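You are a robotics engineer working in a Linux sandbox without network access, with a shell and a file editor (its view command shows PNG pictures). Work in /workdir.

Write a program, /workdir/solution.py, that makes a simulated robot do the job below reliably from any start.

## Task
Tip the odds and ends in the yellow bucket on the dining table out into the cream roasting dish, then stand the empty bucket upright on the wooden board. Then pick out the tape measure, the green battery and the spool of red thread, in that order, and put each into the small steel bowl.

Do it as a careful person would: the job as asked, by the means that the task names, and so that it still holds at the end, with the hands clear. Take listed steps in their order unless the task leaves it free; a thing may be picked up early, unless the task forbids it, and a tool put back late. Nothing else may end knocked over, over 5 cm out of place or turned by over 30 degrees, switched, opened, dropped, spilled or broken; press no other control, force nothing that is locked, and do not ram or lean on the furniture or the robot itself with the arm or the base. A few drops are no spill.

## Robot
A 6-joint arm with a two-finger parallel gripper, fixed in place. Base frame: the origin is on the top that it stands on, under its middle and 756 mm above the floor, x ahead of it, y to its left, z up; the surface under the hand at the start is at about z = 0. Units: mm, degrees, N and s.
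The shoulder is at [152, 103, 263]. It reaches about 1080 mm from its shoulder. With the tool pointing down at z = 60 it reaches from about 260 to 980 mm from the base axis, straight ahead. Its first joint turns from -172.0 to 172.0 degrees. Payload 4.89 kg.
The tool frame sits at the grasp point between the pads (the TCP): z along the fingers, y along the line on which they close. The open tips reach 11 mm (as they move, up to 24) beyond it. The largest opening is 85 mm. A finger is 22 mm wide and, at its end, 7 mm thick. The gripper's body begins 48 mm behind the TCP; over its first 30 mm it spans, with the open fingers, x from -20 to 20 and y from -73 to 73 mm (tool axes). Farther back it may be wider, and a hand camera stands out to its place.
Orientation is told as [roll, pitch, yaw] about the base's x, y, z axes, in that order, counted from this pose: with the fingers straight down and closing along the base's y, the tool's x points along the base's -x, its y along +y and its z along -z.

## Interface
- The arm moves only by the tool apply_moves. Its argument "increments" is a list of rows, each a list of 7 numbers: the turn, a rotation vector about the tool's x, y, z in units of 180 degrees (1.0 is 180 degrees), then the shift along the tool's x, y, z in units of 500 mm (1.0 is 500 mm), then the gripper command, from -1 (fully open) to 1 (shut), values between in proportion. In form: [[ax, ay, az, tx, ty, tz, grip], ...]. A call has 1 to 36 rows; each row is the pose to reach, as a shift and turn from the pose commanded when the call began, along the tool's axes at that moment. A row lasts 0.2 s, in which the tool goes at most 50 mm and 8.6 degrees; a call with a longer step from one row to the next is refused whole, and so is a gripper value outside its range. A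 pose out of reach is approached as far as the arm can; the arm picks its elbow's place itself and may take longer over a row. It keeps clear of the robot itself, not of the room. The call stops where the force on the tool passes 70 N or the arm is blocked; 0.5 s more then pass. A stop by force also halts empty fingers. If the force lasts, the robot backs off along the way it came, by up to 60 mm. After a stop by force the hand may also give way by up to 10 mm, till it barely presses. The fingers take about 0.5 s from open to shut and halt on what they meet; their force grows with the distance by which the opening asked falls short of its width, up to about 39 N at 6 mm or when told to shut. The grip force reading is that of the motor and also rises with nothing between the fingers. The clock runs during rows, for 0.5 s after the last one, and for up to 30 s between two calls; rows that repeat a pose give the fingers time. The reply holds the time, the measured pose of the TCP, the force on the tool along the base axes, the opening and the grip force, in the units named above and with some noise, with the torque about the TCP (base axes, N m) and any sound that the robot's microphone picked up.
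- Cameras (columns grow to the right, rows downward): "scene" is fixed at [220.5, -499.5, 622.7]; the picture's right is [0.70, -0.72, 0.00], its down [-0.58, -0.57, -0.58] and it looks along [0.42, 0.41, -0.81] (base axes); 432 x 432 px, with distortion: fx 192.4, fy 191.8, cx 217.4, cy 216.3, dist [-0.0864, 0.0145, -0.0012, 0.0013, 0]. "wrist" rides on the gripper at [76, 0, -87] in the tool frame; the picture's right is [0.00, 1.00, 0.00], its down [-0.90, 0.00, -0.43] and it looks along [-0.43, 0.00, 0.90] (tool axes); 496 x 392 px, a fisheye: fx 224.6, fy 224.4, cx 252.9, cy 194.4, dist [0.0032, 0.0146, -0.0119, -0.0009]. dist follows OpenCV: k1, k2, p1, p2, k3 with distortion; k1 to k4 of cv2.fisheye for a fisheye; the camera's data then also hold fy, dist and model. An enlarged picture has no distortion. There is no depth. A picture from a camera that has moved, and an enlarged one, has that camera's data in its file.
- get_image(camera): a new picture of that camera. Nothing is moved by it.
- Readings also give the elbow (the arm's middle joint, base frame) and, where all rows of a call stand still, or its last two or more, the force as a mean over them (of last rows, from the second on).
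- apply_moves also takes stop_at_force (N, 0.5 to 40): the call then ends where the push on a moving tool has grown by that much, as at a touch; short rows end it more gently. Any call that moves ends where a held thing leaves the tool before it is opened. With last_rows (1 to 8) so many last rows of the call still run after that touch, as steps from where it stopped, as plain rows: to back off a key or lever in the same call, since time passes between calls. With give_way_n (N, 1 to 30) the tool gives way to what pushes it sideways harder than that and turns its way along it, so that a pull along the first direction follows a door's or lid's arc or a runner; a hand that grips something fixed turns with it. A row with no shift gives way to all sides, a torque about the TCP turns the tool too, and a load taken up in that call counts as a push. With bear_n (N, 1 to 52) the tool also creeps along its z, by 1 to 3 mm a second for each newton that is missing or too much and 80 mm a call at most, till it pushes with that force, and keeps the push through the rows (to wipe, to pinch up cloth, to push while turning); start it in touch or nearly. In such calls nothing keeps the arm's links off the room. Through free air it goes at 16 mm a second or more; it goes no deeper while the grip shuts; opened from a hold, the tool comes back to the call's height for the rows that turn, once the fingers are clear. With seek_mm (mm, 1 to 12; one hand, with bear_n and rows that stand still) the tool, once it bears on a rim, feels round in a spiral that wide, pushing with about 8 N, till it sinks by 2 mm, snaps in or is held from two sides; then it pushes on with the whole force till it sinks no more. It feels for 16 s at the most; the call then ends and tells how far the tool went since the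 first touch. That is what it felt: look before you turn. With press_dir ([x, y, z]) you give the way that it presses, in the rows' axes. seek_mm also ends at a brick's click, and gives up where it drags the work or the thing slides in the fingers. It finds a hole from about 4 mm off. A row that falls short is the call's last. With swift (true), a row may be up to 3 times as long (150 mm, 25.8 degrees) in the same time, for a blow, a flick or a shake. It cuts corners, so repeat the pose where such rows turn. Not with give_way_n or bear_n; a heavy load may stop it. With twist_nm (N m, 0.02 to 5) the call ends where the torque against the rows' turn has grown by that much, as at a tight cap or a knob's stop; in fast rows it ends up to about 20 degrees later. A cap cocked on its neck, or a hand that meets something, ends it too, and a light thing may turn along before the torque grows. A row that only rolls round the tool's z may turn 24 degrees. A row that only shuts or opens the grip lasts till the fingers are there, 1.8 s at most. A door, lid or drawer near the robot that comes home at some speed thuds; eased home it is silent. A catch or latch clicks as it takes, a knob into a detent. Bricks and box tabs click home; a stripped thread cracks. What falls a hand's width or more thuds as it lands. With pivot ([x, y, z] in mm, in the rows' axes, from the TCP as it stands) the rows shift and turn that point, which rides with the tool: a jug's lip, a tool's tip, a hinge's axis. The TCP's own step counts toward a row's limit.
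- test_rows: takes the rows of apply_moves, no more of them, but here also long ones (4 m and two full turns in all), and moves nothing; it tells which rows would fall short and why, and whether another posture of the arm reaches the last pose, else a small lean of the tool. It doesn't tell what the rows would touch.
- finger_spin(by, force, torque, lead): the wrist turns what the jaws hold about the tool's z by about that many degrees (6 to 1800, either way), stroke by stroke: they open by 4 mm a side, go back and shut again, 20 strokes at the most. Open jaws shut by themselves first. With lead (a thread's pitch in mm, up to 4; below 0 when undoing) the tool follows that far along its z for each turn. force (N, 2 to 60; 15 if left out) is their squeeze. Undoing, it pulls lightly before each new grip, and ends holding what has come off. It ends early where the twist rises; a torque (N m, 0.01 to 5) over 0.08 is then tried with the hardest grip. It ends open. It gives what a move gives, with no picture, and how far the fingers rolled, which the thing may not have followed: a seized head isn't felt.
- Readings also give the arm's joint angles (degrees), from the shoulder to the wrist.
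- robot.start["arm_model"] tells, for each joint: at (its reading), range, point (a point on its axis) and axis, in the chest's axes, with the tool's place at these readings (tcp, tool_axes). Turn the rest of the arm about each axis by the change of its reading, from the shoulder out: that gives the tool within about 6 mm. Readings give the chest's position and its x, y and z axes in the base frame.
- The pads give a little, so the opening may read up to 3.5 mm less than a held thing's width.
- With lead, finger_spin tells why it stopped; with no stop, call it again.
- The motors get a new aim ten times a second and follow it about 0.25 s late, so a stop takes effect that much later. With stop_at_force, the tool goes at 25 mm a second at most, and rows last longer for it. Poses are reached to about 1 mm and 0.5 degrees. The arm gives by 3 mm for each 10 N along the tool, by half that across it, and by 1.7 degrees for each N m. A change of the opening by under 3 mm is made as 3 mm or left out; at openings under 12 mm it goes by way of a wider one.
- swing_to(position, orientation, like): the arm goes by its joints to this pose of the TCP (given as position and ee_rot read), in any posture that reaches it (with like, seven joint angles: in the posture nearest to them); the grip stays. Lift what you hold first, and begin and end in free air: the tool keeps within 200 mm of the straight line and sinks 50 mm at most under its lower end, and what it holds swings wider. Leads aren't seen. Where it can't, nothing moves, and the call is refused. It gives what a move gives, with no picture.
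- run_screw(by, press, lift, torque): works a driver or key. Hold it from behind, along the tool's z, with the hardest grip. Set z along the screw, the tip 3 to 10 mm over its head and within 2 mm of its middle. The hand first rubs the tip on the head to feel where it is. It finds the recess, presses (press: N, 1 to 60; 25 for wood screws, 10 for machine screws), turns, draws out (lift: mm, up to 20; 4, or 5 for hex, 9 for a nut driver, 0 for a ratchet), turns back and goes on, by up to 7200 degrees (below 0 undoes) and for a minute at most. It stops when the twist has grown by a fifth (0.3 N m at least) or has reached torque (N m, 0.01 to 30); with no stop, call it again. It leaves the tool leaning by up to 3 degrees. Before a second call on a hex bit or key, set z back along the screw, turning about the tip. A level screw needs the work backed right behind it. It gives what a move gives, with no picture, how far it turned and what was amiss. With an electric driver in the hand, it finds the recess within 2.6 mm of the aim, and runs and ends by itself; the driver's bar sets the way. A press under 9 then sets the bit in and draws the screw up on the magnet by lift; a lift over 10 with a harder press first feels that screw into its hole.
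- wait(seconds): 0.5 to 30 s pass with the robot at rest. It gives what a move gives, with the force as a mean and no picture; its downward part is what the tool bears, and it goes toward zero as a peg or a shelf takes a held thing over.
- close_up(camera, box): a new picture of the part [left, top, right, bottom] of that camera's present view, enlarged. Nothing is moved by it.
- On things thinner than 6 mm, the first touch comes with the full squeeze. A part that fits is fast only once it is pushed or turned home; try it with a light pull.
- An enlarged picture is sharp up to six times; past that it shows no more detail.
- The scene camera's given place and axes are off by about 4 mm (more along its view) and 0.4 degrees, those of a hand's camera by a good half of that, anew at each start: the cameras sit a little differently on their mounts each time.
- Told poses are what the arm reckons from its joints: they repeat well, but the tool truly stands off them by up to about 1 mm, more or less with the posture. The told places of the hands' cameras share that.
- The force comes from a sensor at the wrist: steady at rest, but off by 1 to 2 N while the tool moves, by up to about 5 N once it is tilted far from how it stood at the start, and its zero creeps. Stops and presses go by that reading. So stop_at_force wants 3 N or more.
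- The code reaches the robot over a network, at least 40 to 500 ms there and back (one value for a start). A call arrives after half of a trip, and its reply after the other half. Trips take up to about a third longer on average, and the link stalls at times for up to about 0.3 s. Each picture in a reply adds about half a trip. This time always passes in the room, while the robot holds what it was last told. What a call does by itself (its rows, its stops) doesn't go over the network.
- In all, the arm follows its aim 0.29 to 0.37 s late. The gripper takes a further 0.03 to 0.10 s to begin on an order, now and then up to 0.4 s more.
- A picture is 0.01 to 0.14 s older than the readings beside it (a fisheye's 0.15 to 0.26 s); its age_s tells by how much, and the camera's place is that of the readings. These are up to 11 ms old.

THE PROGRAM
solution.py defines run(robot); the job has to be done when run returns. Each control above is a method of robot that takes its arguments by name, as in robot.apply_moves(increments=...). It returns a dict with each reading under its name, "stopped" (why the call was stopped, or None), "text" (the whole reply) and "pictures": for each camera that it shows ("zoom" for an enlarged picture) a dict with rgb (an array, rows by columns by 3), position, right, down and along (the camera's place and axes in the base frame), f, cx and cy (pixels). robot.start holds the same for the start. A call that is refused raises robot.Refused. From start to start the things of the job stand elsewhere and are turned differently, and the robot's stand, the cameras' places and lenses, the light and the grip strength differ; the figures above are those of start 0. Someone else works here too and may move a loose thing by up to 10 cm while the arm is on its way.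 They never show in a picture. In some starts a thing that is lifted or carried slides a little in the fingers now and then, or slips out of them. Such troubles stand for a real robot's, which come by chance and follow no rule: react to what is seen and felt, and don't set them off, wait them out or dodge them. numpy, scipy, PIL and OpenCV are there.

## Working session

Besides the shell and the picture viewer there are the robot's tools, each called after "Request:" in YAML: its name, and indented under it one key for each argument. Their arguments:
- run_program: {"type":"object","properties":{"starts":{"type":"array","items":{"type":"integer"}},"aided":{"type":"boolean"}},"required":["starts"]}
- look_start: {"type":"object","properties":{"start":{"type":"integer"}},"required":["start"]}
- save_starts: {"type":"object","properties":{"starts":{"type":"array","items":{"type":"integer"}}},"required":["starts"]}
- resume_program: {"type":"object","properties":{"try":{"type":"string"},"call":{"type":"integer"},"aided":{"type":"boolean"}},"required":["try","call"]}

Start 0 reads:
t: 0.0
position: [474.4, -192.1, 358.4]
ee_rot: [-0.1, -0.1, 0.1]
wrist_force: [0.0, 0.0, 0.0]
wrist_torque: [0.0, 0.0, 0.0]
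finger_gap: 85.2
grip_force: 0.0
joint angles: [-41.9, -6.3, 0.0, 108.8, 102.7, 90.1, -42.0]
elbow: [30.1, 36.0, 685.0]
chest position: [0.1, 0.1, 262.9]
chest axes: [[1.0, 0.0004, 0.0], [-0.0004, 1.0, 0.0], [0.0, 0.0, 1.0]]
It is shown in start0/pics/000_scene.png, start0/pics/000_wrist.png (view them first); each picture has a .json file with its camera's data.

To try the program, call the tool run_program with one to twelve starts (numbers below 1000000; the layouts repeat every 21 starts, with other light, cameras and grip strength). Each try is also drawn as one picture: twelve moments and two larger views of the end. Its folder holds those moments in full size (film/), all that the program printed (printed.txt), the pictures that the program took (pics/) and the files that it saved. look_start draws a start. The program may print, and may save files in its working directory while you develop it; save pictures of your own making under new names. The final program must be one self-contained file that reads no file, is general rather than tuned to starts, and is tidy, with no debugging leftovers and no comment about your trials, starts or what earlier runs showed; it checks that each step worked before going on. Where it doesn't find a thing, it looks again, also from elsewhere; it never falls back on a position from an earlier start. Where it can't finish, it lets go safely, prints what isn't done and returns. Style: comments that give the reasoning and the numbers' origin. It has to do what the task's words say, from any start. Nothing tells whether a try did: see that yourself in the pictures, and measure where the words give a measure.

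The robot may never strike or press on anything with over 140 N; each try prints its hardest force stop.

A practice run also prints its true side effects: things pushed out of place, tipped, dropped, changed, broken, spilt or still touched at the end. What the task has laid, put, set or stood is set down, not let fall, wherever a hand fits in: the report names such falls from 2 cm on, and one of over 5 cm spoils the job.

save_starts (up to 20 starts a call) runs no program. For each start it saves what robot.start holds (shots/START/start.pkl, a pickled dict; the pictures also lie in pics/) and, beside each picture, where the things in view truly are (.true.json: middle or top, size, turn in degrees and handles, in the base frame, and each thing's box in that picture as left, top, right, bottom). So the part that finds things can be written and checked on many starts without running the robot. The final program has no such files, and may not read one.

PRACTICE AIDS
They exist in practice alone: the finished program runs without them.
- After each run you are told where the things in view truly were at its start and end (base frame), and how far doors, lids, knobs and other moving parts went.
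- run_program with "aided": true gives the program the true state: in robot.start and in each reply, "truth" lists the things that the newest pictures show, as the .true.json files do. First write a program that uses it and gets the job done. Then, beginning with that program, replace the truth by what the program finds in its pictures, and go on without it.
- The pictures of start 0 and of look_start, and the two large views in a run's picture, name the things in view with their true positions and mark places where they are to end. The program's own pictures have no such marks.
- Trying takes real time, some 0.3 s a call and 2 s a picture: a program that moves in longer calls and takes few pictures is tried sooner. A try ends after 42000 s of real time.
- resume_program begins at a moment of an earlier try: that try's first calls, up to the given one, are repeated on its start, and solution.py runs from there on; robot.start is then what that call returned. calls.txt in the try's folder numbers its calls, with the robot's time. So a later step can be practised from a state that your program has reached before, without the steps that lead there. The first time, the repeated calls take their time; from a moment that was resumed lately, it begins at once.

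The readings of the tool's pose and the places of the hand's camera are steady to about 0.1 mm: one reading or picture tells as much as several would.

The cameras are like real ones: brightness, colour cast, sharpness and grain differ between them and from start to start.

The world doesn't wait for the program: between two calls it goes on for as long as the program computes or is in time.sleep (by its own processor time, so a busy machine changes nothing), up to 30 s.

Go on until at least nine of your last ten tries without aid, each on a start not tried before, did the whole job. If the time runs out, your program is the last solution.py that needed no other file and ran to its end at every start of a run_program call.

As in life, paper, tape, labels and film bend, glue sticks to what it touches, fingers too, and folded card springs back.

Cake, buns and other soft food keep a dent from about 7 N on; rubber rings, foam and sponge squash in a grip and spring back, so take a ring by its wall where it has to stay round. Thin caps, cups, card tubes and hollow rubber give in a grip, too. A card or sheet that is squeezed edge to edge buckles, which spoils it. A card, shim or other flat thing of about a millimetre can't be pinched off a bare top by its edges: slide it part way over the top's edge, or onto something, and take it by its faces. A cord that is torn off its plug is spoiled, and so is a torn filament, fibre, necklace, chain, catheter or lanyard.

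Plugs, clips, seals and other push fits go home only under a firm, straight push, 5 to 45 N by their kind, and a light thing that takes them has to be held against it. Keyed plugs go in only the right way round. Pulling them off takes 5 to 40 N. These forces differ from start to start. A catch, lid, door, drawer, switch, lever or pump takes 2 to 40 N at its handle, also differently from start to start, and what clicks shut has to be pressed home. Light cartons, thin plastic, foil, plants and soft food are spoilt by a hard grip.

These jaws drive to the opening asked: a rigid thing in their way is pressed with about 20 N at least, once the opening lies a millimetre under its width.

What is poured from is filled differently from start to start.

```bash
cd /workdir; ls -laR . | head -50; cat start0/pics/*.json; nproc; python3 -c "import cv2, scipy, numpy; print(cv2.__version__, scipy.__version__, numpy.__version__)"; pip list 2>/dev/null
```

```text
.:
total 16
drwxr-xr-x  4 agent agent 4096 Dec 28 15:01 .
drwxr-xr-x 22 root  root  4096 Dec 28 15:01 ..
drwxr-xr-x  2 agent agent 4096 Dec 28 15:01 pics
drwxr-xr-x  3 agent agent 4096 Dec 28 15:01 start0

./pics:
total 8
drwxr-xr-x 2 agent agent 4096 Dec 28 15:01 .
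drwxr-xr-x 4 agent agent 4096 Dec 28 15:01 ..

./start0:
total 12
drwxr-xr-x 3 agent agent 4096 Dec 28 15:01 .
drwxr-xr-x 4 agent agent 4096 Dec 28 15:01 ..
drwxr-xr-x 2 agent agent 4096 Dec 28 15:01 pics

./start0/pics:
total 596
drwxr-xr-x 2 agent agent   4096 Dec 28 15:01 .
drwxr-xr-x 3 agent agent   4096 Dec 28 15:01 ..
-rw-r--r-- 1 agent agent    274 Jan  1  1970 000_scene.json
-rw-r--r-- 1 agent agent 311869 Jan  1  1970 000_scene.png
-rw-r--r-- 1 agent agent    272 Jan  1  1970 000_wrist.json
-rw-r--r-- 1 agent agent 277137 Jan  1  1970 000_wrist.png
{"position": [220.5, -499.5, 622.7], "right": [0.6982, -0.7159, 0.0], "down": [-0.5807, -0.5664, -0.5848], "along": [0.4187, 0.4083, -0.8112], "f": 192.4, "cx": 217.4, "cy": 216.3, "fy": 191.8, "dist": [-0.0864, 0.0145, -0.0012, 0.0013, 0], "model": "radial", "age_s": 0.04}{"position": [398.1, -192.0, 445.5], "right": [-0.0015, 1.0, -0.0025], "down": [0.9021, 0.0024, 0.4314], "along": [0.4314, -0.0016, -0.9021], "f": 224.6, "cx": 252.9, "cy": 194.4, "fy": 224.4, "dist": [0.0032, 0.0146, -0.0119, -0.0009], "model": "fisheye", "age_s": 0.199}2
4.12.0 1.16.1 2.3.5
```

View /workdir/start0/pics/000_scene.png

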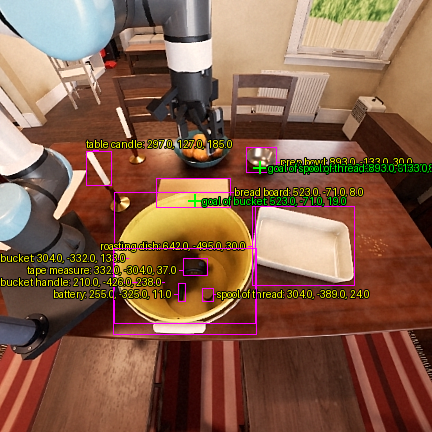

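View /workdir/start0/pics/000_wrist.png

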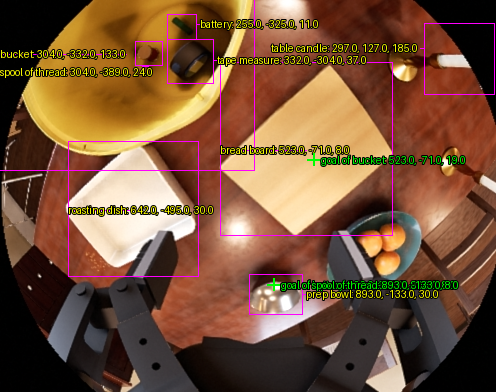

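Request:
save_starts:
  starts: [0,1,2,3,4,5,6,7,8,9,10,11,12,13,14,15,16,17,18,19]

```text
shots/0: start.pkl, pics/000_scene.true.json, pics/000_wrist.true.json
shots/1: start.pkl, pics/000_scene.true.json, pics/000_wrist.true.json
shots/2: start.pkl, pics/000_scene.true.json, pics/000_wrist.true.json
shots/3: start.pkl, pics/000_scene.true.json, pics/000_wrist.true.json
shots/4: start.pkl, pics/000_scene.true.json, pics/000_wrist.true.json
shots/5: start.pkl, pics/000_scene.true.json, pics/000_wrist.true.json
shots/6: start.pkl, pics/000_scene.true.json, pics/000_wrist.true.json
shots/7: start.pkl, pics/000_scene.true.json, pics/000_wrist.true.json
shots/8: start.pkl, pics/000_scene.true.json, pics/000_wrist.true.json
shots/9: start.pkl, pics/000_scene.true.json, pics/000_wrist.true.json
shots/10: start.pkl, pics/000_scene.true.json, pics/000_wrist.true.json
shots/11: start.pkl, pics/000_scene.true.json, pics/000_wrist.true.json
shots/12: start.pkl, pics/000_scene.true.json, pics/000_wrist.true.json
shots/13: start.pkl, pics/000_scene.true.json, pics/000_wrist.true.json
shots/14: start.pkl, pics/000_scene.true.json, pics/000_wrist.true.json
shots/15: start.pkl, pics/000_scene.true.json, pics/000_wrist.true.json
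shots/16: start.pkl, pics/000_scene.true.json, pics/000_wrist.true.json
shots/17: start.pkl, pics/000_scene.true.json, pics/000_wrist.true.json
shots/18: start.pkl, pics/000_scene.true.json, pics/000_wrist.true.json
shots/19: start.pkl, pics/000_scene.true.json, pics/000_wrist.true.json
```

```bash
cd /workdir; ls -R shots/0; cat shots/0/pics/000_scene.true.json; echo; cat shots/0/pics/000_wrist.true.json; echo; python3 -c "
import pickle
d=pickle.load(open('shots/0/start.pkl','rb'))
for k,v in d.items():
    if k=='pictures':
        for c,p in v.items(): print(c,{a:(b if a!='rgb' else b.shape) for a,b in p.items()})
    else: print(k,':',v)
"
```

```text
shots/0:
pics
start.pkl

shots/0/pics:
000_scene.json
000_scene.png
000_scene.true.json
000_wrist.json
000_wrist.png
000_wrist.true.json
{"time_s": 0.0, "things": [{"name": "bucket", "centre": [304.0, -332.0, 133.0], "size": [280.0, 276.0, 265.0], "yaw": -45.0, "tilt": 0, "foot_top_z": [0.0, 265.0], "box": [114, 192, 255, 323]}, {"name": "roasting dish", "centre": [642.0, -495.0, 30.0], "size": [220.0, 320.0, 60.0], "yaw": 29.0, "tilt": 0, "foot_top_z": [0.0, 60.0], "box": [252, 206, 354, 285]}, {"name": "bread board", "centre": [523.0, -71.0, 8.0], "size": [240.0, 300.0, 16.0], "yaw": 45.0, "tilt": 0, "foot_top_z": [0.0, 16.0], "box": [156, 178, 230, 207]}, {"name": "tape measure", "centre": [332.0, -304.0, 37.0], "size": [72.0, 32.0, 67.0], "yaw": -45.0, "tilt": 1, "foot_top_z": [4.0, 71.0], "box": [183, 258, 207, 275]}, {"name": "prep bowl", "centre": [893.0, -133.0, 30.0], "size": [140.0, 133.0, 61.0], "yaw": 13.0, "tilt": 0, "foot_top_z": [0.0, 61.0], "box": [246, 147, 276, 172]}, {"name": "battery", "centre": [255.0, -325.0, 11.0], "size": [14.0, 49.0, 14.0], "yaw": -45.0, "tilt": 0, "foot_top_z": [4.0, 18.0],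 "box": [178, 283, 185, 301]}, {"name": "spool of thread", "centre": [304.0, -389.0, 24.0], "size": [30.0, 30.0, 40.0], "yaw": -45.0, "tilt": 0, "foot_top_z": [4.0, 44.0], "box": [202, 288, 213, 301]}, {"name": "bucket handle", "centre": [210.0, -426.0, 238.0], "handles": [[201.0, -435.0, 237.0]], "moves": "turns", "axis": [0.71, -0.71, 0.0], "pivot": [304.0, -332.0, 245.0], "now": 93.0, "shut_open": [93.0, -93.0], "box": [113, 248, 256, 334]}, {"name": "table candle", "centre": [297.0, 127.0, 185.0], "size": [20.0, 20.0, 150.0], "yaw": -45.0, "tilt": 0, "foot_top_z": [110.0, 260.0], "box": [86, 151, 111, 185]}]}
{"time_s": 0.0, "things": [{"name": "bucket", "centre": [304.0, -332.0, 133.0], "size": [280.0, 276.0, 265.0], "yaw": -45.0, "tilt": 0, "foot_top_z": [0.0, 265.0], "box": [-1, -60, 254, 170]}, {"name": "roasting dish", "centre": [642.0, -495.0, 30.0], "size": [220.0, 320.0, 60.0], "yaw": 29.0, "tilt": 0, "foot_top_z": [0.0, 60.0], "box": [68, 141, 198, 276]}, {"name": "bread board", "centre": [523.0, -71.0, 8.0], "size": [240.0, 300.0, 16.0], "yaw": 45.0, "tilt": 0, "foot_top_z": [0.0, 16.0], "box": [220, 62, 392, 235]}, {"name": "tape measure", "centre": [332.0, -304.0, 37.0], "size": [72.0, 32.0, 67.0], "yaw": -45.0, "tilt": 1, "foot_top_z": [4.0, 71.0], "box": [167, 39, 213, 83]}, {"name": "prep bowl", "centre": [893.0, -133.0, 30.0], "size": [140.0, 133.0, 61.0], "yaw": 13.0, "tilt": 0, "foot_top_z": [0.0, 61.0], "box": [249, 274, 302, 314]}, {"name": "battery", "centre": [255.0, -325.0, 11.0], "size": [14.0, 49.0, 14.0], "yaw": -45.0, "tilt": 0, "foot_top_z": [4.0, 18.0], "box": [167, 14, 196, 39]}, {"name": "spool of thread", "centre": [304.0, -389.0, 24.0], "size": [30.0, 30.0, 40.0], "yaw": -45.0, "tilt": 0, "foot_top_z": [4.0, 44.0], "box": [135, 41, 162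, 65]}, {"name": "bucket handle", "centre": [210.0, -426.0, 238.0], "handles": [[201.0, -435.0, 237.0]], "moves": "turns", "axis": [0.71, -0.71, 0.0], "pivot": [304.0, -332.0, 245.0], "now": 93.0, "shut_open": [93.0, -93.0]}, {"name": "table candle", "centre": [297.0, 127.0, 185.0], "size": [20.0, 20.0, 150.0], "yaw": -45.0, "tilt": 0, "foot_top_z": [110.0, 260.0], "box": [424, 23, 494, 94]}]}
stopped : None
text : t: 0.0
position: [474.4, -192.1, 358.4]
ee_rot: [-0.1, -0.1, 0.1]
wrist_force: [0.0, 0.0, 0.0]
wrist_torque: [0.0, 0.0, 0.0]
finger_gap: 85.2
grip_force: 0.0
joint angles: [-41.9, -6.3, 0.0, 108.8, 102.7, 90.1, -42.0]
elbow: [30.1, 36.0, 685.0]
chest position: [0.1, 0.1, 262.9]
chest axes: [[1.0, 0.0004, 0.0], [-0.0004, 1.0, 0.0], [0.0, 0.0, 1.0]]
t : 0.0
position : [474.4, -192.1, 358.4]
ee_rot : [-0.1, -0.1, 0.1]
wrist_force : [0.0, 0.0, 0.0]
wrist_torque : [0.0, 0.0, 0.0]
finger_gap : 85.2
grip_force : 0.0
joint angles : [-41.9, -6.3, 0.0, 108.8, 102.7, 90.1, -42.0]
elbow : [30.1, 36.0, 685.0]
chest position : [0.1, 0.1, 262.9]
chest axes : [[1.0, 0.0004, 0.0], [-0.0004, 1.0, 0.0], [0.0, 0.0, 1.0]]
scene {'position': array([ 220.5, -499.5,  622.7]), 'right': array([ 0.6982, -0.7159,  0.    ]), 'down': array([-0.5807, -0.5664, -0.5848]), 'along': array([ 0.4187,  0.4083, -0.8112]), 'f': 192.4, 'cx': 217.4, 'cy': 216.3, 'fy': 191.8, 'dist': array([-0.0864,  0.0145, -0.0012,  0.0013,  0.    ]), 'model': 'radial', 'age_s': 0.04, 'rgb': (432, 432, 3)}
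wrist {'position': array([ 398.1, -192. ,  445.5]), 'right': array([-0.0015,  1.    , -0.0025]), 'down': array([0.9021, 0.0024, 0.4314]), 'along': array([ 0.4314, -0.0016, -0.9021]), 'f': 224.6, 'cx': 252.9, 'cy': 194.4, 'fy': 224.4, 'dist': array([ 0.0032,  0.0146, -0.0119, -0.0009]), 'model': 'fisheye', 'age_s': 0.199, 'rgb': (392, 496, 3)}
arm_model : {'at': [-41.91, -6.27, 0.0, 108.83, 102.68, 90.05, -42.0], 'range': [[-170.0, 170.0], [-95.0, 112.0], [0.0, 0.0], [2.0, 164.0], [-66.0, 273.0], [-170.0, 170.0], [-175.0, 175.0]], 'point': [[60.0, 0.0, 0.0], [152.2, 102.7, 0.0], [152.2, 102.7, 0.0], [30.1, 36.2, 422.5], [314.9, -219.4, 337.3], [399.7, -124.9, 337.3], [474.2, -191.9, 237.5]], 'axis': [[0.0, 0.0, 1.0], [0.668, 0.7441, 0.0], [0.0, 0.0, 0.0], [0.668, 0.7441, 0.0], [-0.668, -0.7441, 0.0], [-0.7441, 0.668, -0.0022], [0.001, -0.0021, -1.0]], 'slides': [False, False, False, False, False, False, False], 'tcp': [474.4, -192.2, 95.5], 'tool_axes': [[-1.0, -0.0015, -0.001], [-0.0015, 1.0, -0.0021], [0.001, -0.0021, -1.0]]}
```

```bash
cd /workdir; mkdir -p dev; cat > dev/sheet.py <<'E'
import pickle, numpy as np, cv2, json
for cam in ['scene','wrist']:
  for part in range(2):
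    ims=[]
    for s in range(part*10,part*10+10):
        d=pickle.load(open(f'shots/{s}/start.pkl','rb'))
        im=d['pictures'][cam]['rgb'][:,:,::-1].copy()
        cv2.putText(im,str(s),(5,25),0,0.8,(0,255,0),2)
        ims.append(im)
    while len(ims)<12: ims.append(ims[0]*0)
    cv2.imwrite(f'dev/sheet_{cam}{part}.png',np.vstack([np.hstack(ims[i*4:i*4+4]) for i in range(3)]))
for s in range(20):
    d=pickle.load(open(f'shots/{s}/start.pkl','rb'))
    T={}
    for c in ['scene','wrist']:
        for t in json.load(open(f'shots/{s}/pics/000_{c}.true.json'))['things']: T[t['name']]=t
    print('---',s,d['position'],d['ee_rot'],d['pictures']['scene']['position'],d['pictures']['scene']['along'], d['joint angles'])
    for n,t in T.items():
        print('   ',n,t['centre'],t.get('size'),t.get('yaw'),t.get('tilt'),t.get('foot_top_z'),t.get('axis',''),t.get('now',''))
E
python3 dev/sheet.py
```

```text
--- 0 [474.4, -192.1, 358.4] [-0.1, -0.1, 0.1] [ 220.5 -499.5  622.7] [ 0.4187  0.4083 -0.8112] [-41.9, -6.3, 0.0, 108.8, 102.7, 90.1, -42.0]
    bucket [304.0, -332.0, 133.0] [280.0, 276.0, 265.0] -45.0 0 [0.0, 265.0]  
    roasting dish [642.0, -495.0, 30.0] [220.0, 320.0, 60.0] 29.0 0 [0.0, 60.0]  
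    bread board [523.0, -71.0, 8.0] [240.0, 300.0, 16.0] 45.0 0 [0.0, 16.0]  
    tape measure [332.0, -304.0, 37.0] [72.0, 32.0, 67.0] -45.0 1 [4.0, 71.0]  
    prep bowl [893.0, -133.0, 30.0] [140.0, 133.0, 61.0] 13.0 0 [0.0, 61.0]  
    battery [255.0, -325.0, 11.0] [14.0, 49.0, 14.0] -45.0 0 [4.0, 18.0]  
    spool of thread [304.0, -389.0, 24.0] [30.0, 30.0, 40.0] -45.0 0 [4.0, 44.0]  
    bucket handle [210.0, -426.0, 238.0] None None None None [0.71, -0.71, 0.0] 93.0
    table candle [297.0, 127.0, 185.0] [20.0, 20.0, 150.0] -45.0 0 [110.0, 260.0]  
--- 1 [483.2, -85.3, 389.7] [-0.1, 0.0, 0.0] [ 400.2 -499.5  782.6] [ 0.1733  0.4339 -0.8841] [-29.4, -10.6, 0.0, 107.8, 97.2, 90.1, -29.5]
    bucket [340.0, -297.0, 133.0] [280.0, 276.0, 265.0] -45.0 0 [0.0, 265.0]  
    roasting dish [706.0, -469.0, 30.0] [220.0, 320.0, 60.0] -134.0 0 [0.0, 60.0]  
    bread board [559.0, -35.0, 8.0] [240.0, 300.0, 16.0] 45.0 0 [0.0, 16.0]  
    tape measure [368.0, -269.0, 37.0] [72.0, 32.0, 67.0] -45.0 1 [4.0, 71.0]  
    prep bowl [1030.0, -232.0, 30.0] [140.0, 133.0, 61.0] 114.0 0 [0.0, 61.0]  
    battery [290.0, -289.0, 11.0] [14.0, 49.0, 14.0] -45.0 0 [4.0, 18.0]  
    spool of thread [340.0, -353.0, 24.0] [30.0, 30.0, 40.0] -45.0 0 [4.0, 44.0]  
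    table candle [332.0, 163.0, 185.0] [20.0, 20.0, 150.0] -45.0 0 [110.0, 260.0]  
    bucket handle [246.0, -391.0, 238.0] None None None None [0.71, -0.71, 0.0] 93.0
--- 2 [280.5, -365.2, 411.4] [0.0, 0.0, 0.0] [ 400.  -499.7  782.6] [-0.0089  0.2953 -0.9554] [-77.2, -11.7, 0.0, 105.4, 93.7, 90.0, -77.2]
    bucket [269.0, -297.0, 133.0] [280.0, 276.0, 265.0] -45.0 0 [0.0, 265.0]  
    roasting dish [552.0, -552.0, 30.0] [220.0, 320.0, 60.0] -45.0 0 [0.0, 60.0]  
    bread board [488.0, -35.0, 8.0] [240.0, 300.0, 16.0] 45.0 0 [0.0, 16.0]  
    tape measure [297.0, -269.0, 37.0] [72.0, 32.0, 67.0] -45.0 1 [4.0, 71.0]  
    prep bowl [766.0, -187.0, 30.0] [140.0, 133.0, 61.0] -112.0 0 [0.0, 61.0]  
    battery [220.0, -290.0, 11.0] [14.0, 49.0, 14.0] -45.0 0 [4.0, 18.0]  
    spool of thread [269.0, -354.0, 24.0] [30.0, 30.0, 40.0] -45.0 0 [4.0, 44.0]  
    bucket handle [175.0, -391.0, 238.0] None None None None [0.71, -0.71, 0.0] 93.0
--- 3 [304.7, -326.5, 398.4] [0.1, 0.1, 0.0] [ 400.1 -499.7  782.5] [ 0.0677  0.2432 -0.9676] [-72.3, -14.3, 0.0, 109.3, 94.9, 90.0, -72.3]
    bucket [670.0, -450.0, 133.0] [280.0, 276.0, 265.0] 90.0 0 [0.0, 265.0]  
    roasting dish [487.0, 80.0, 30.0] [220.0, 320.0, 60.0] -80.0 0 [0.0, 60.0]  
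    bread board [330.0, -480.0, 8.0] [240.0, 300.0, 16.0] 180.0 0 [0.0, 16.0]  
    tape measure [630.0, -450.0, 37.0] [72.0, 32.0, 67.0] 90.0 1 [4.0, 71.0]  
    prep bowl [347.0, -181.0, 30.0] [140.0, 133.0, 61.0] -152.0 0 [0.0, 61.0]  
    battery [699.0, -490.0, 11.0] [14.0, 49.0, 14.0] 90.0 0 [4.0, 18.0]  
    spool of thread [710.0, -410.0, 24.0] [30.0, 30.0, 40.0] 90.0 0 [4.0, 44.0]  
--- 4 [394.4, -355.1, 377.6] [0.0, 0.1, 0.1] [ 400.1 -499.5  782.6] [ 0.0881  0.439  -0.8941] [-62.6, -2.3, 0.0, 102.3, 100.0, 90.1, -62.7]
    bucket [304.0, -262.0, 133.0] [280.0, 276.0, 265.0] -45.0 0 [0.0, 265.0]  
    roasting dish [702.0, -459.0, 30.0] [220.0, 320.0, 60.0] -140.0 0 [0.0, 60.0]  
    bread board [523.0, 0.0, 8.0] [240.0, 300.0, 16.0] 45.0 0 [0.0, 16.0]  
    tape measure [332.0, -233.0, 37.0] [72.0, 32.0, 67.0] -45.0 1 [4.0, 71.0]  
    prep bowl [896.0, -309.0, 30.0] [140.0, 133.0, 61.0] 179.0 0 [0.0, 61.0]  
    battery [255.0, -254.0, 11.0] [14.0, 49.0, 14.0] -45.0 0 [4.0, 18.0]  
    spool of thread [304.0, -318.0, 24.0] [30.0, 30.0, 40.0] -45.0 0 [4.0, 44.0]  
    bucket handle [210.0, -355.0, 238.0] None None None None [0.71, -0.71, 0.0] 93.0
--- 5 [550.0, -18.2, 339.5] [0.0, 0.0, -0.1] [ 400.1 -499.4  622.7] [ 0.072   0.5138 -0.8549] [-18.0, -0.8, 0.0, 106.5, 105.8, 90.0, -17.9]
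    bucket [304.0, -332.0, 133.0] [280.0, 276.0, 265.0] -45.0 0 [0.0, 265.0]  
    roasting dish [587.0, -587.0, 30.0] [220.0, 320.0, 60.0] -45.0 0 [0.0, 60.0]  
    bread board [523.0, -71.0, 8.0] [240.0, 300.0, 16.0] 45.0 0 [0.0, 16.0]  
    tape measure [332.0, -304.0, 37.0] [72.0, 32.0, 67.0] -45.0 1 [4.0, 71.0]  
    prep bowl [839.0, -304.0, 30.0] [140.0, 133.0, 61.0] 53.0 0 [0.0, 61.0]  
    battery [255.0, -325.0, 11.0] [14.0, 49.0, 14.0] -45.0 0 [4.0, 18.0]  
    spool of thread [304.0, -389.0, 24.0] [30.0, 30.0, 40.0] -45.0 0 [4.0, 44.0]  
    table candle [509.0, 339.0, 185.0] [20.0, 20.0, 150.0] -45.0 0 [110.0, 260.0]  
    orange [806.0, 186.0, 37.0] None None None None  
    fruit bowl [764.0, 127.0, 31.0] [280.0, 266.0, 61.0] -45.0 0 [0.0, 62.0]  
    candlestick [297.0, 127.0, 65.0] [84.0, 84.0, 130.0] -45.0 0 [0.0, 130.0]  
--- 6 [359.9, -348.3, 439.8] [0.0, 0.0, 0.0] [ 220.3 -499.5  782.6] [ 0.246   0.3371 -0.9088] [-66.3, -7.1, 0.0, 97.5, 90.5, 90.0, -66.3]
    bucket [304.0, -262.0, 133.0] [280.0, 276.0, 265.0] -45.0 0 [0.0, 265.0]  
    roasting dish [644.0, -467.0, 30.0] [220.0, 320.0, 60.0] 72.0 0 [0.0, 60.0]  
    bread board [523.0, 0.0, 8.0] [240.0, 300.0, 16.0] 45.0 0 [0.0, 16.0]  
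    tape measure [332.0, -233.0, 37.0] [72.0, 32.0, 67.0] -45.0 1 [4.0, 71.0]  
    prep bowl [890.0, -257.0, 30.0] [140.0, 133.0, 61.0] -145.0 0 [0.0, 61.0]  
    battery [255.0, -254.0, 11.0] [14.0, 49.0, 14.0] -45.0 0 [4.0, 18.0]  
    spool of thread [304.0, -318.0, 24.0] [30.0, 30.0, 40.0] -45.0 0 [4.0, 44.0]  
    bucket handle [210.0, -355.0, 238.0] None None None None [0.71, -0.71, 0.0] 93.0
--- 7 [441.3, 33.6, 419.9] [0.0, 0.1, -0.1] [ 400.  -499.4  782.6] [ 0.0584  0.4863 -0.8718] [-15.5, -18.3, 0.0, 108.9, 90.6, 90.0, -15.4]
    bucket [304.0, -332.0, 133.0] [280.0, 276.0, 265.0] -45.0 0 [0.0, 265.0]  
    roasting dish [620.0, -503.0, 30.0] [220.0, 320.0, 60.0] -118.0 0 [0.0, 60.0]  
    bread board [523.0, -71.0, 8.0] [240.0, 300.0, 16.0] 45.0 0 [0.0, 16.0]  
    tape measure [332.0, -304.0, 37.0] [72.0, 32.0, 67.0] -45.0 1 [4.0, 71.0]  
    prep bowl [918.0, -236.0, 30.0] [140.0, 133.0, 61.0] 107.0 0 [0.0, 61.0]  
    battery [255.0, -325.0, 11.0] [14.0, 49.0, 14.0] -45.0 0 [4.0, 18.0]  
    spool of thread [304.0, -389.0, 24.0] [30.0, 30.0, 40.0] -45.0 0 [4.0, 44.0]  
    table candle [509.0, 340.0, 185.0] [20.0, 20.0, 150.0] -45.0 0 [110.0, 260.0]  
    candlestick [297.0, 127.0, 65.0] [84.0, 84.0, 130.0] -45.0 0 [0.0, 130.0]  
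--- 8 [583.5, 87.8, 430.0] [-0.1, 0.1, 0.0] [ 400.1 -499.3  782.7] [ 0.0781  0.5913 -0.8027] [-5.1, 3.0, 0.0, 89.2, 92.1, 90.1, -5.1]
    bucket [304.0, -262.0, 133.0] [280.0, 276.0, 265.0] -45.0 0 [0.0, 265.0]  
    roasting dish [647.0, -539.0, 30.0] [220.0, 320.0, 60.0] -137.0 0 [0.0, 60.0]  
    bread board [523.0, 0.0, 8.0] [240.0, 300.0, 16.0] 45.0 0 [0.0, 16.0]  
    tape measure [332.0, -233.0, 37.0] [72.0, 32.0, 67.0] -45.0 1 [4.0, 71.0]  
    prep bowl [820.0, -309.0, 30.0] [140.0, 133.0, 61.0] 155.0 0 [0.0, 61.0]  
    battery [255.0, -254.0, 11.0] [14.0, 49.0, 14.0] -45.0 0 [4.0, 18.0]  
    spool of thread [304.0, -318.0, 24.0] [30.0, 30.0, 40.0] -45.0 0 [4.0, 44.0]  
    table candle [509.0, 410.0, 185.0] [20.0, 20.0, 150.0] -45.0 0 [110.0, 260.0]  
    orange [717.0, 238.0, 35.0] None None None None  
--- 9 [524.1, -291.2, 357.2] [0.0, 0.0, 0.0] [ 400.  -499.5  622.6] [ 0.0059  0.4393 -0.8983] [-46.3, 6.6, 0.0, 96.0, 102.7, 90.0, -46.3]
    bucket [304.0, -332.0, 133.0] [280.0, 276.0, 265.0] -45.0 0 [0.0, 265.0]  
    roasting dish [663.0, -523.0, 30.0] [220.0, 320.0, 60.0] -31.0 0 [0.0, 60.0]  
    bread board [523.0, -71.0, 8.0] [240.0, 300.0, 16.0] 45.0 0 [0.0, 16.0]  
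    tape measure [332.0, -304.0, 37.0] [72.0, 32.0, 67.0] -45.0 1 [4.0, 71.0]  
    prep bowl [899.0, -243.0, 30.0] [140.0, 133.0, 61.0] 113.0 0 [0.0, 61.0]  
    battery [255.0, -325.0, 11.0] [14.0, 49.0, 14.0] -45.0 0 [4.0, 18.0]  
    spool of thread [304.0, -389.0, 24.0] [30.0, 30.0, 40.0] -45.0 0 [4.0, 44.0]  
    bucket handle [210.0, -426.0, 238.0] None None None None [0.71, -0.71, 0.0] 93.0
--- 10 [333.2, -499.0, 368.8] [0.0, 0.0, 0.0] [ 400.1 -499.5  782.6] [ 0.0774  0.3789 -0.9222] [-75.0, 9.2, 0.0, 91.4, 100.5, 90.0, -75.0]
    bucket [304.0, -262.0, 133.0] [280.0, 276.0, 265.0] -45.0 0 [0.0, 265.0]  
    roasting dish [587.0, -516.0, 30.0] [220.0, 320.0, 60.0] -45.0 0 [0.0, 60.0]  
    bread board [523.0, 0.0, 8.0] [240.0, 300.0, 16.0] 45.0 0 [0.0, 16.0]  
    tape measure [332.0, -233.0, 37.0] [72.0, 32.0, 67.0] -45.0 1 [4.0, 71.0]  
    prep bowl [1001.0, -116.0, 30.0] [140.0, 133.0, 61.0] -117.0 0 [0.0, 61.0]  
    battery [255.0, -254.0, 11.0] [14.0, 49.0, 14.0] -45.0 0 [4.0, 18.0]  
    spool of thread [304.0, -318.0, 24.0] [30.0, 30.0, 40.0] -45.0 0 [4.0, 44.0]  
    bucket handle [210.0, -355.0, 238.0] None None None None [0.71, -0.71, 0.0] 93.0
--- 11 [436.4, -256.0, 401.6] [0.0, -0.1, 0.0] [ 220.5 -499.5  782.7] [ 0.3926  0.3746 -0.84  ] [-51.4, -7.4, 0.0, 103.4, 96.0, 89.9, -51.4]
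    bucket [304.0, -262.0, 133.0] [280.0, 276.0, 265.0] -45.0 0 [0.0, 265.0]  
    roasting dish [694.0, -518.0, 30.0] [220.0, 320.0, 60.0] 129.0 0 [0.0, 60.0]  
    bread board [523.0, 0.0, 8.0] [240.0, 300.0, 16.0] 45.0 0 [0.0, 16.0]  
    tape measure [332.0, -233.0, 37.0] [72.0, 32.0, 67.0] -45.0 1 [4.0, 71.0]  
    prep bowl [985.0, -303.0, 30.0] [140.0, 133.0, 61.0] 3.0 0 [0.0, 61.0]  
    battery [255.0, -254.0, 11.0] [14.0, 49.0, 14.0] -45.0 0 [4.0, 18.0]  
    spool of thread [304.0, -318.0, 24.0] [30.0, 30.0, 40.0] -45.0 0 [4.0, 44.0]  
    bucket handle [210.0, -355.0, 238.0] None None None None [0.71, -0.71, 0.0] 93.0
--- 12 [545.7, -32.8, 376.6] [0.0, -0.1, 0.0] [ 220.6 -499.8  782.7] [ 0.5008  0.2063 -0.8406] [-19.8, -2.5, 0.0, 102.7, 100.3, 90.0, -19.9]
    bucket [339.0, -297.0, 133.0] [280.0, 276.0, 265.0] -45.0 0 [0.0, 265.0]  
    roasting dish [608.0, -518.0, 30.0] [220.0, 320.0, 60.0] -134.0 0 [0.0, 60.0]  
    bread board [559.0, -35.0, 8.0] [240.0, 300.0, 16.0] 45.0 0 [0.0, 16.0]  
    tape measure [368.0, -269.0, 37.0] [72.0, 32.0, 67.0] -45.0 1 [4.0, 71.0]  
    prep bowl [791.0, -278.0, 30.0] [140.0, 133.0, 61.0] 101.0 0 [0.0, 61.0]  
    battery [290.0, -290.0, 11.0] [14.0, 49.0, 14.0] -45.0 0 [4.0, 18.0]  
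    spool of thread [339.0, -354.0, 24.0] [30.0, 30.0, 40.0] -45.0 0 [4.0, 44.0]  
    table candle [332.0, 163.0, 185.0] [20.0, 20.0, 150.0] -45.0 0 [110.0, 260.0]  
    orange [768.0, 138.0, 34.0] None None None None  
    candlestick [332.0, 163.0, 65.0] [84.0, 84.0, 130.0] -45.0 0 [0.0, 130.0]  
--- 13 [602.4, -148.5, 387.7] [0.0, 0.0, 0.1] [ 220.4 -499.4  622.8] [ 0.3451  0.5019 -0.7931] [-29.1, 7.9, 0.0, 90.0, 97.8, 90.0, -29.2]
    bucket [304.0, -332.0, 133.0] [280.0, 276.0, 265.0] -45.0 0 [0.0, 265.0]  
    roasting dish [643.0, -371.0, 30.0] [220.0, 320.0, 60.0] -44.0 0 [0.0, 60.0]  
    bread board [523.0, -71.0, 8.0] [240.0, 300.0, 16.0] 45.0 0 [0.0, 16.0]  
    tape measure [332.0, -304.0, 37.0] [72.0, 32.0, 67.0] -45.0 1 [4.0, 71.0]  
    prep bowl [969.0, -202.0, 30.0] [140.0, 133.0, 61.0] -132.0 0 [0.0, 61.0]  
    battery [255.0, -325.0, 11.0] [14.0, 49.0, 14.0] -45.0 0 [4.0, 18.0]  
    spool of thread [304.0, -389.0, 24.0] [30.0, 30.0, 40.0] -45.0 0 [4.0, 44.0]  
--- 14 [632.6, 20.2, 438.4] [0.0, 0.0, 0.1] [ 400.1 -499.3  782.7] [ 0.0616  0.5991 -0.7983] [-11.5, 8.8, 0.0, 81.6, 90.4, 90.0, -11.5]
    bucket [304.0, -262.0, 133.0] [280.0, 276.0, 265.0] -45.0 0 [0.0, 265.0]  
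    roasting dish [637.0, -478.0, 30.0] [220.0, 320.0, 60.0] -152.0 0 [0.0, 60.0]  
    bread board [523.0, 0.0, 8.0] [240.0, 300.0, 16.0] 45.0 0 [0.0, 16.0]  
    tape measure [332.0, -233.0, 37.0] [72.0, 32.0, 67.0] -45.0 1 [4.0, 71.0]  
    prep bowl [973.0, -125.0, 30.0] [140.0, 133.0, 61.0] -67.0 0 [0.0, 61.0]  
    battery [255.0, -254.0, 11.0] [14.0, 49.0, 14.0] -45.0 0 [4.0, 18.0]  
    spool of thread [304.0, -318.0, 24.0] [30.0, 30.0, 40.0] -45.0 0 [4.0, 44.0]  
    orange [733.0, 174.0, 34.0] None None None None  
--- 15 [191.4, -527.0, 404.6] [0.0, 0.0, 0.1] [ 399.9 -499.8  782.5] [-0.1381  0.1852 -0.9729] [-90.3, 4.9, 0.0, 91.0, 95.9, 90.0, -90.4]
    bucket [304.0, -262.0, 133.0] [280.0, 276.0, 265.0] -45.0 0 [0.0, 265.0]  
    roasting dish [680.0, -486.0, 30.0] [220.0, 320.0, 60.0] 124.0 0 [0.0, 60.0]  
    bread board [523.0, 0.0, 8.0] [240.0, 300.0, 16.0] 45.0 0 [0.0, 16.0]  
    tape measure [332.0, -233.0, 37.0] [72.0, 32.0, 67.0] -45.0 1 [4.0, 71.0]  
    prep bowl [994.0, -136.0, 30.0] [140.0, 133.0, 61.0] -33.0 0 [0.0, 61.0]  
    battery [255.0, -254.0, 11.0] [14.0, 49.0, 14.0] -45.0 0 [4.0, 18.0]  
    spool of thread [304.0, -318.0, 24.0] [30.0, 30.0, 40.0] -45.0 0 [4.0, 44.0]  
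    bucket handle [210.0, -355.0, 238.0] None None None None [0.71, -0.71, 0.0] 93.0
--- 16 [431.0, 85.4, 341.2] [0.0, -0.1, 0.0] [ 400.2 -499.4  622.7] [ 0.1889  0.5524 -0.8119] [-7.7, -17.3, 0.0, 120.0, 102.7, 90.0, -7.7]
    bucket [340.0, -297.0, 133.0] [280.0, 276.0, 265.0] -45.0 0 [0.0, 265.0]  
    roasting dish [690.0, -580.0, 30.0] [220.0, 320.0, 60.0] -135.0 0 [0.0, 60.0]  
    bread board [559.0, -35.0, 8.0] [240.0, 300.0, 16.0] 45.0 0 [0.0, 16.0]  
    tape measure [368.0, -269.0, 37.0] [72.0, 32.0, 67.0] -45.0 1 [4.0, 71.0]  
    prep bowl [818.0, -412.0, 30.0] [140.0, 133.0, 61.0] -63.0 0 [0.0, 61.0]  
    battery [290.0, -289.0, 11.0] [14.0, 49.0, 14.0] -45.0 0 [4.0, 18.0]  
    spool of thread [340.0, -353.0, 24.0] [30.0, 30.0, 40.0] -45.0 0 [4.0, 44.0]  
    table candle [544.0, 375.0, 185.0] [20.0, 20.0, 150.0] -45.0 0 [110.0, 260.0]  
    candlestick [544.0, 375.0, 65.0] [84.0, 84.0, 130.0] -45.0 0 [0.0, 130.0]  
--- 17 [499.8, -108.1, 419.2] [0.0, 0.0, 0.0] [ 400.1 -499.4  782.6] [ 0.144   0.456  -0.8782] [-31.0, -7.9, 0.0, 101.2, 93.3, 90.0, -31.1]
    bucket [340.0, -297.0, 133.0] [280.0, 276.0, 265.0] -45.0 0 [0.0, 265.0]  
    roasting dish [700.0, -522.0, 30.0] [220.0, 320.0, 60.0] 58.0 0 [0.0, 60.0]  
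    bread board [559.0, -35.0, 8.0] [240.0, 300.0, 16.0] 45.0 0 [0.0, 16.0]  
    tape measure [368.0, -269.0, 37.0] [72.0, 32.0, 67.0] -45.0 1 [4.0, 71.0]  
    prep bowl [934.0, -278.0, 30.0] [140.0, 133.0, 61.0] 61.0 0 [0.0, 61.0]  
    battery [290.0, -289.0, 11.0] [14.0, 49.0, 14.0] -45.0 0 [4.0, 18.0]  
    spool of thread [340.0, -353.0, 24.0] [30.0, 30.0, 40.0] -45.0 0 [4.0, 44.0]  
    table candle [332.0, 163.0, 185.0] [20.0, 20.0, 150.0] -45.0 0 [110.0, 260.0]  
    bucket handle [246.0, -391.0, 238.0] None None None None [0.71, -0.71, 0.0] 93.0
--- 18 [500.5, -189.2, 434.5] [-0.1, 0.0, 0.0] [ 400.1 -499.2  622.8] [ 0.0814  0.603  -0.7936] [-39.5, -4.3, 0.0, 95.8, 91.6, 90.0, -39.5]
    bucket [340.0, -297.0, 133.0] [280.0, 276.0, 265.0] -45.0 0 [0.0, 265.0]  
    roasting dish [672.0, -466.0, 30.0] [220.0, 320.0, 60.0] 67.0 0 [0.0, 60.0]  
    bread board [559.0, -35.0, 8.0] [240.0, 300.0, 16.0] 45.0 0 [0.0, 16.0]  
    tape measure [368.0, -269.0, 37.0] [72.0, 32.0, 67.0] -45.0 1 [4.0, 71.0]  
    prep bowl [928.0, -118.0, 30.0] [140.0, 133.0, 61.0] 136.0 0 [0.0, 61.0]  
    battery [290.0, -289.0, 11.0] [14.0, 49.0, 14.0] -45.0 0 [4.0, 18.0]  
    spool of thread [340.0, -353.0, 24.0] [30.0, 30.0, 40.0] -45.0 0 [4.0, 44.0]  
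    bucket handle [246.0, -391.0, 238.0] None None None None [0.71, -0.71, 0.0] 93.0
--- 19 [447.6, -323.7, 422.9] [-0.1, -0.2, 0.4] [ 220.6 -499.6  622.7] [ 0.4597  0.3098 -0.8323] [-55.3, -0.7, 0.0, 94.2, 93.6, 90.0, -55.7]
    bucket [304.0, -332.0, 133.0] [280.0, 276.0, 265.0] -45.0 0 [0.0, 265.0]  
    roasting dish [587.0, -587.0, 30.0] [220.0, 320.0, 60.0] -45.0 0 [0.0, 60.0]  
    bread board [523.0, -71.0, 8.0] [240.0, 300.0, 16.0] 45.0 0 [0.0, 16.0]  
    tape measure [332.0, -304.0, 37.0] [72.0, 32.0, 67.0] -45.0 1 [4.0, 71.0]  
    prep bowl [752.0, -289.0, 30.0] [140.0, 133.0, 61.0] -99.0 0 [0.0, 61.0]  
    battery [255.0, -325.0, 11.0] [14.0, 49.0, 14.0] -45.0 0 [4.0, 18.0]  
    spool of thread [304.0, -389.0, 24.0] [30.0, 30.0, 40.0] -45.0 0 [4.0, 44.0]  
    bucket handle [210.0, -426.0, 238.0] None None None None [0.71, -0.71, 0.0] 93.0
```

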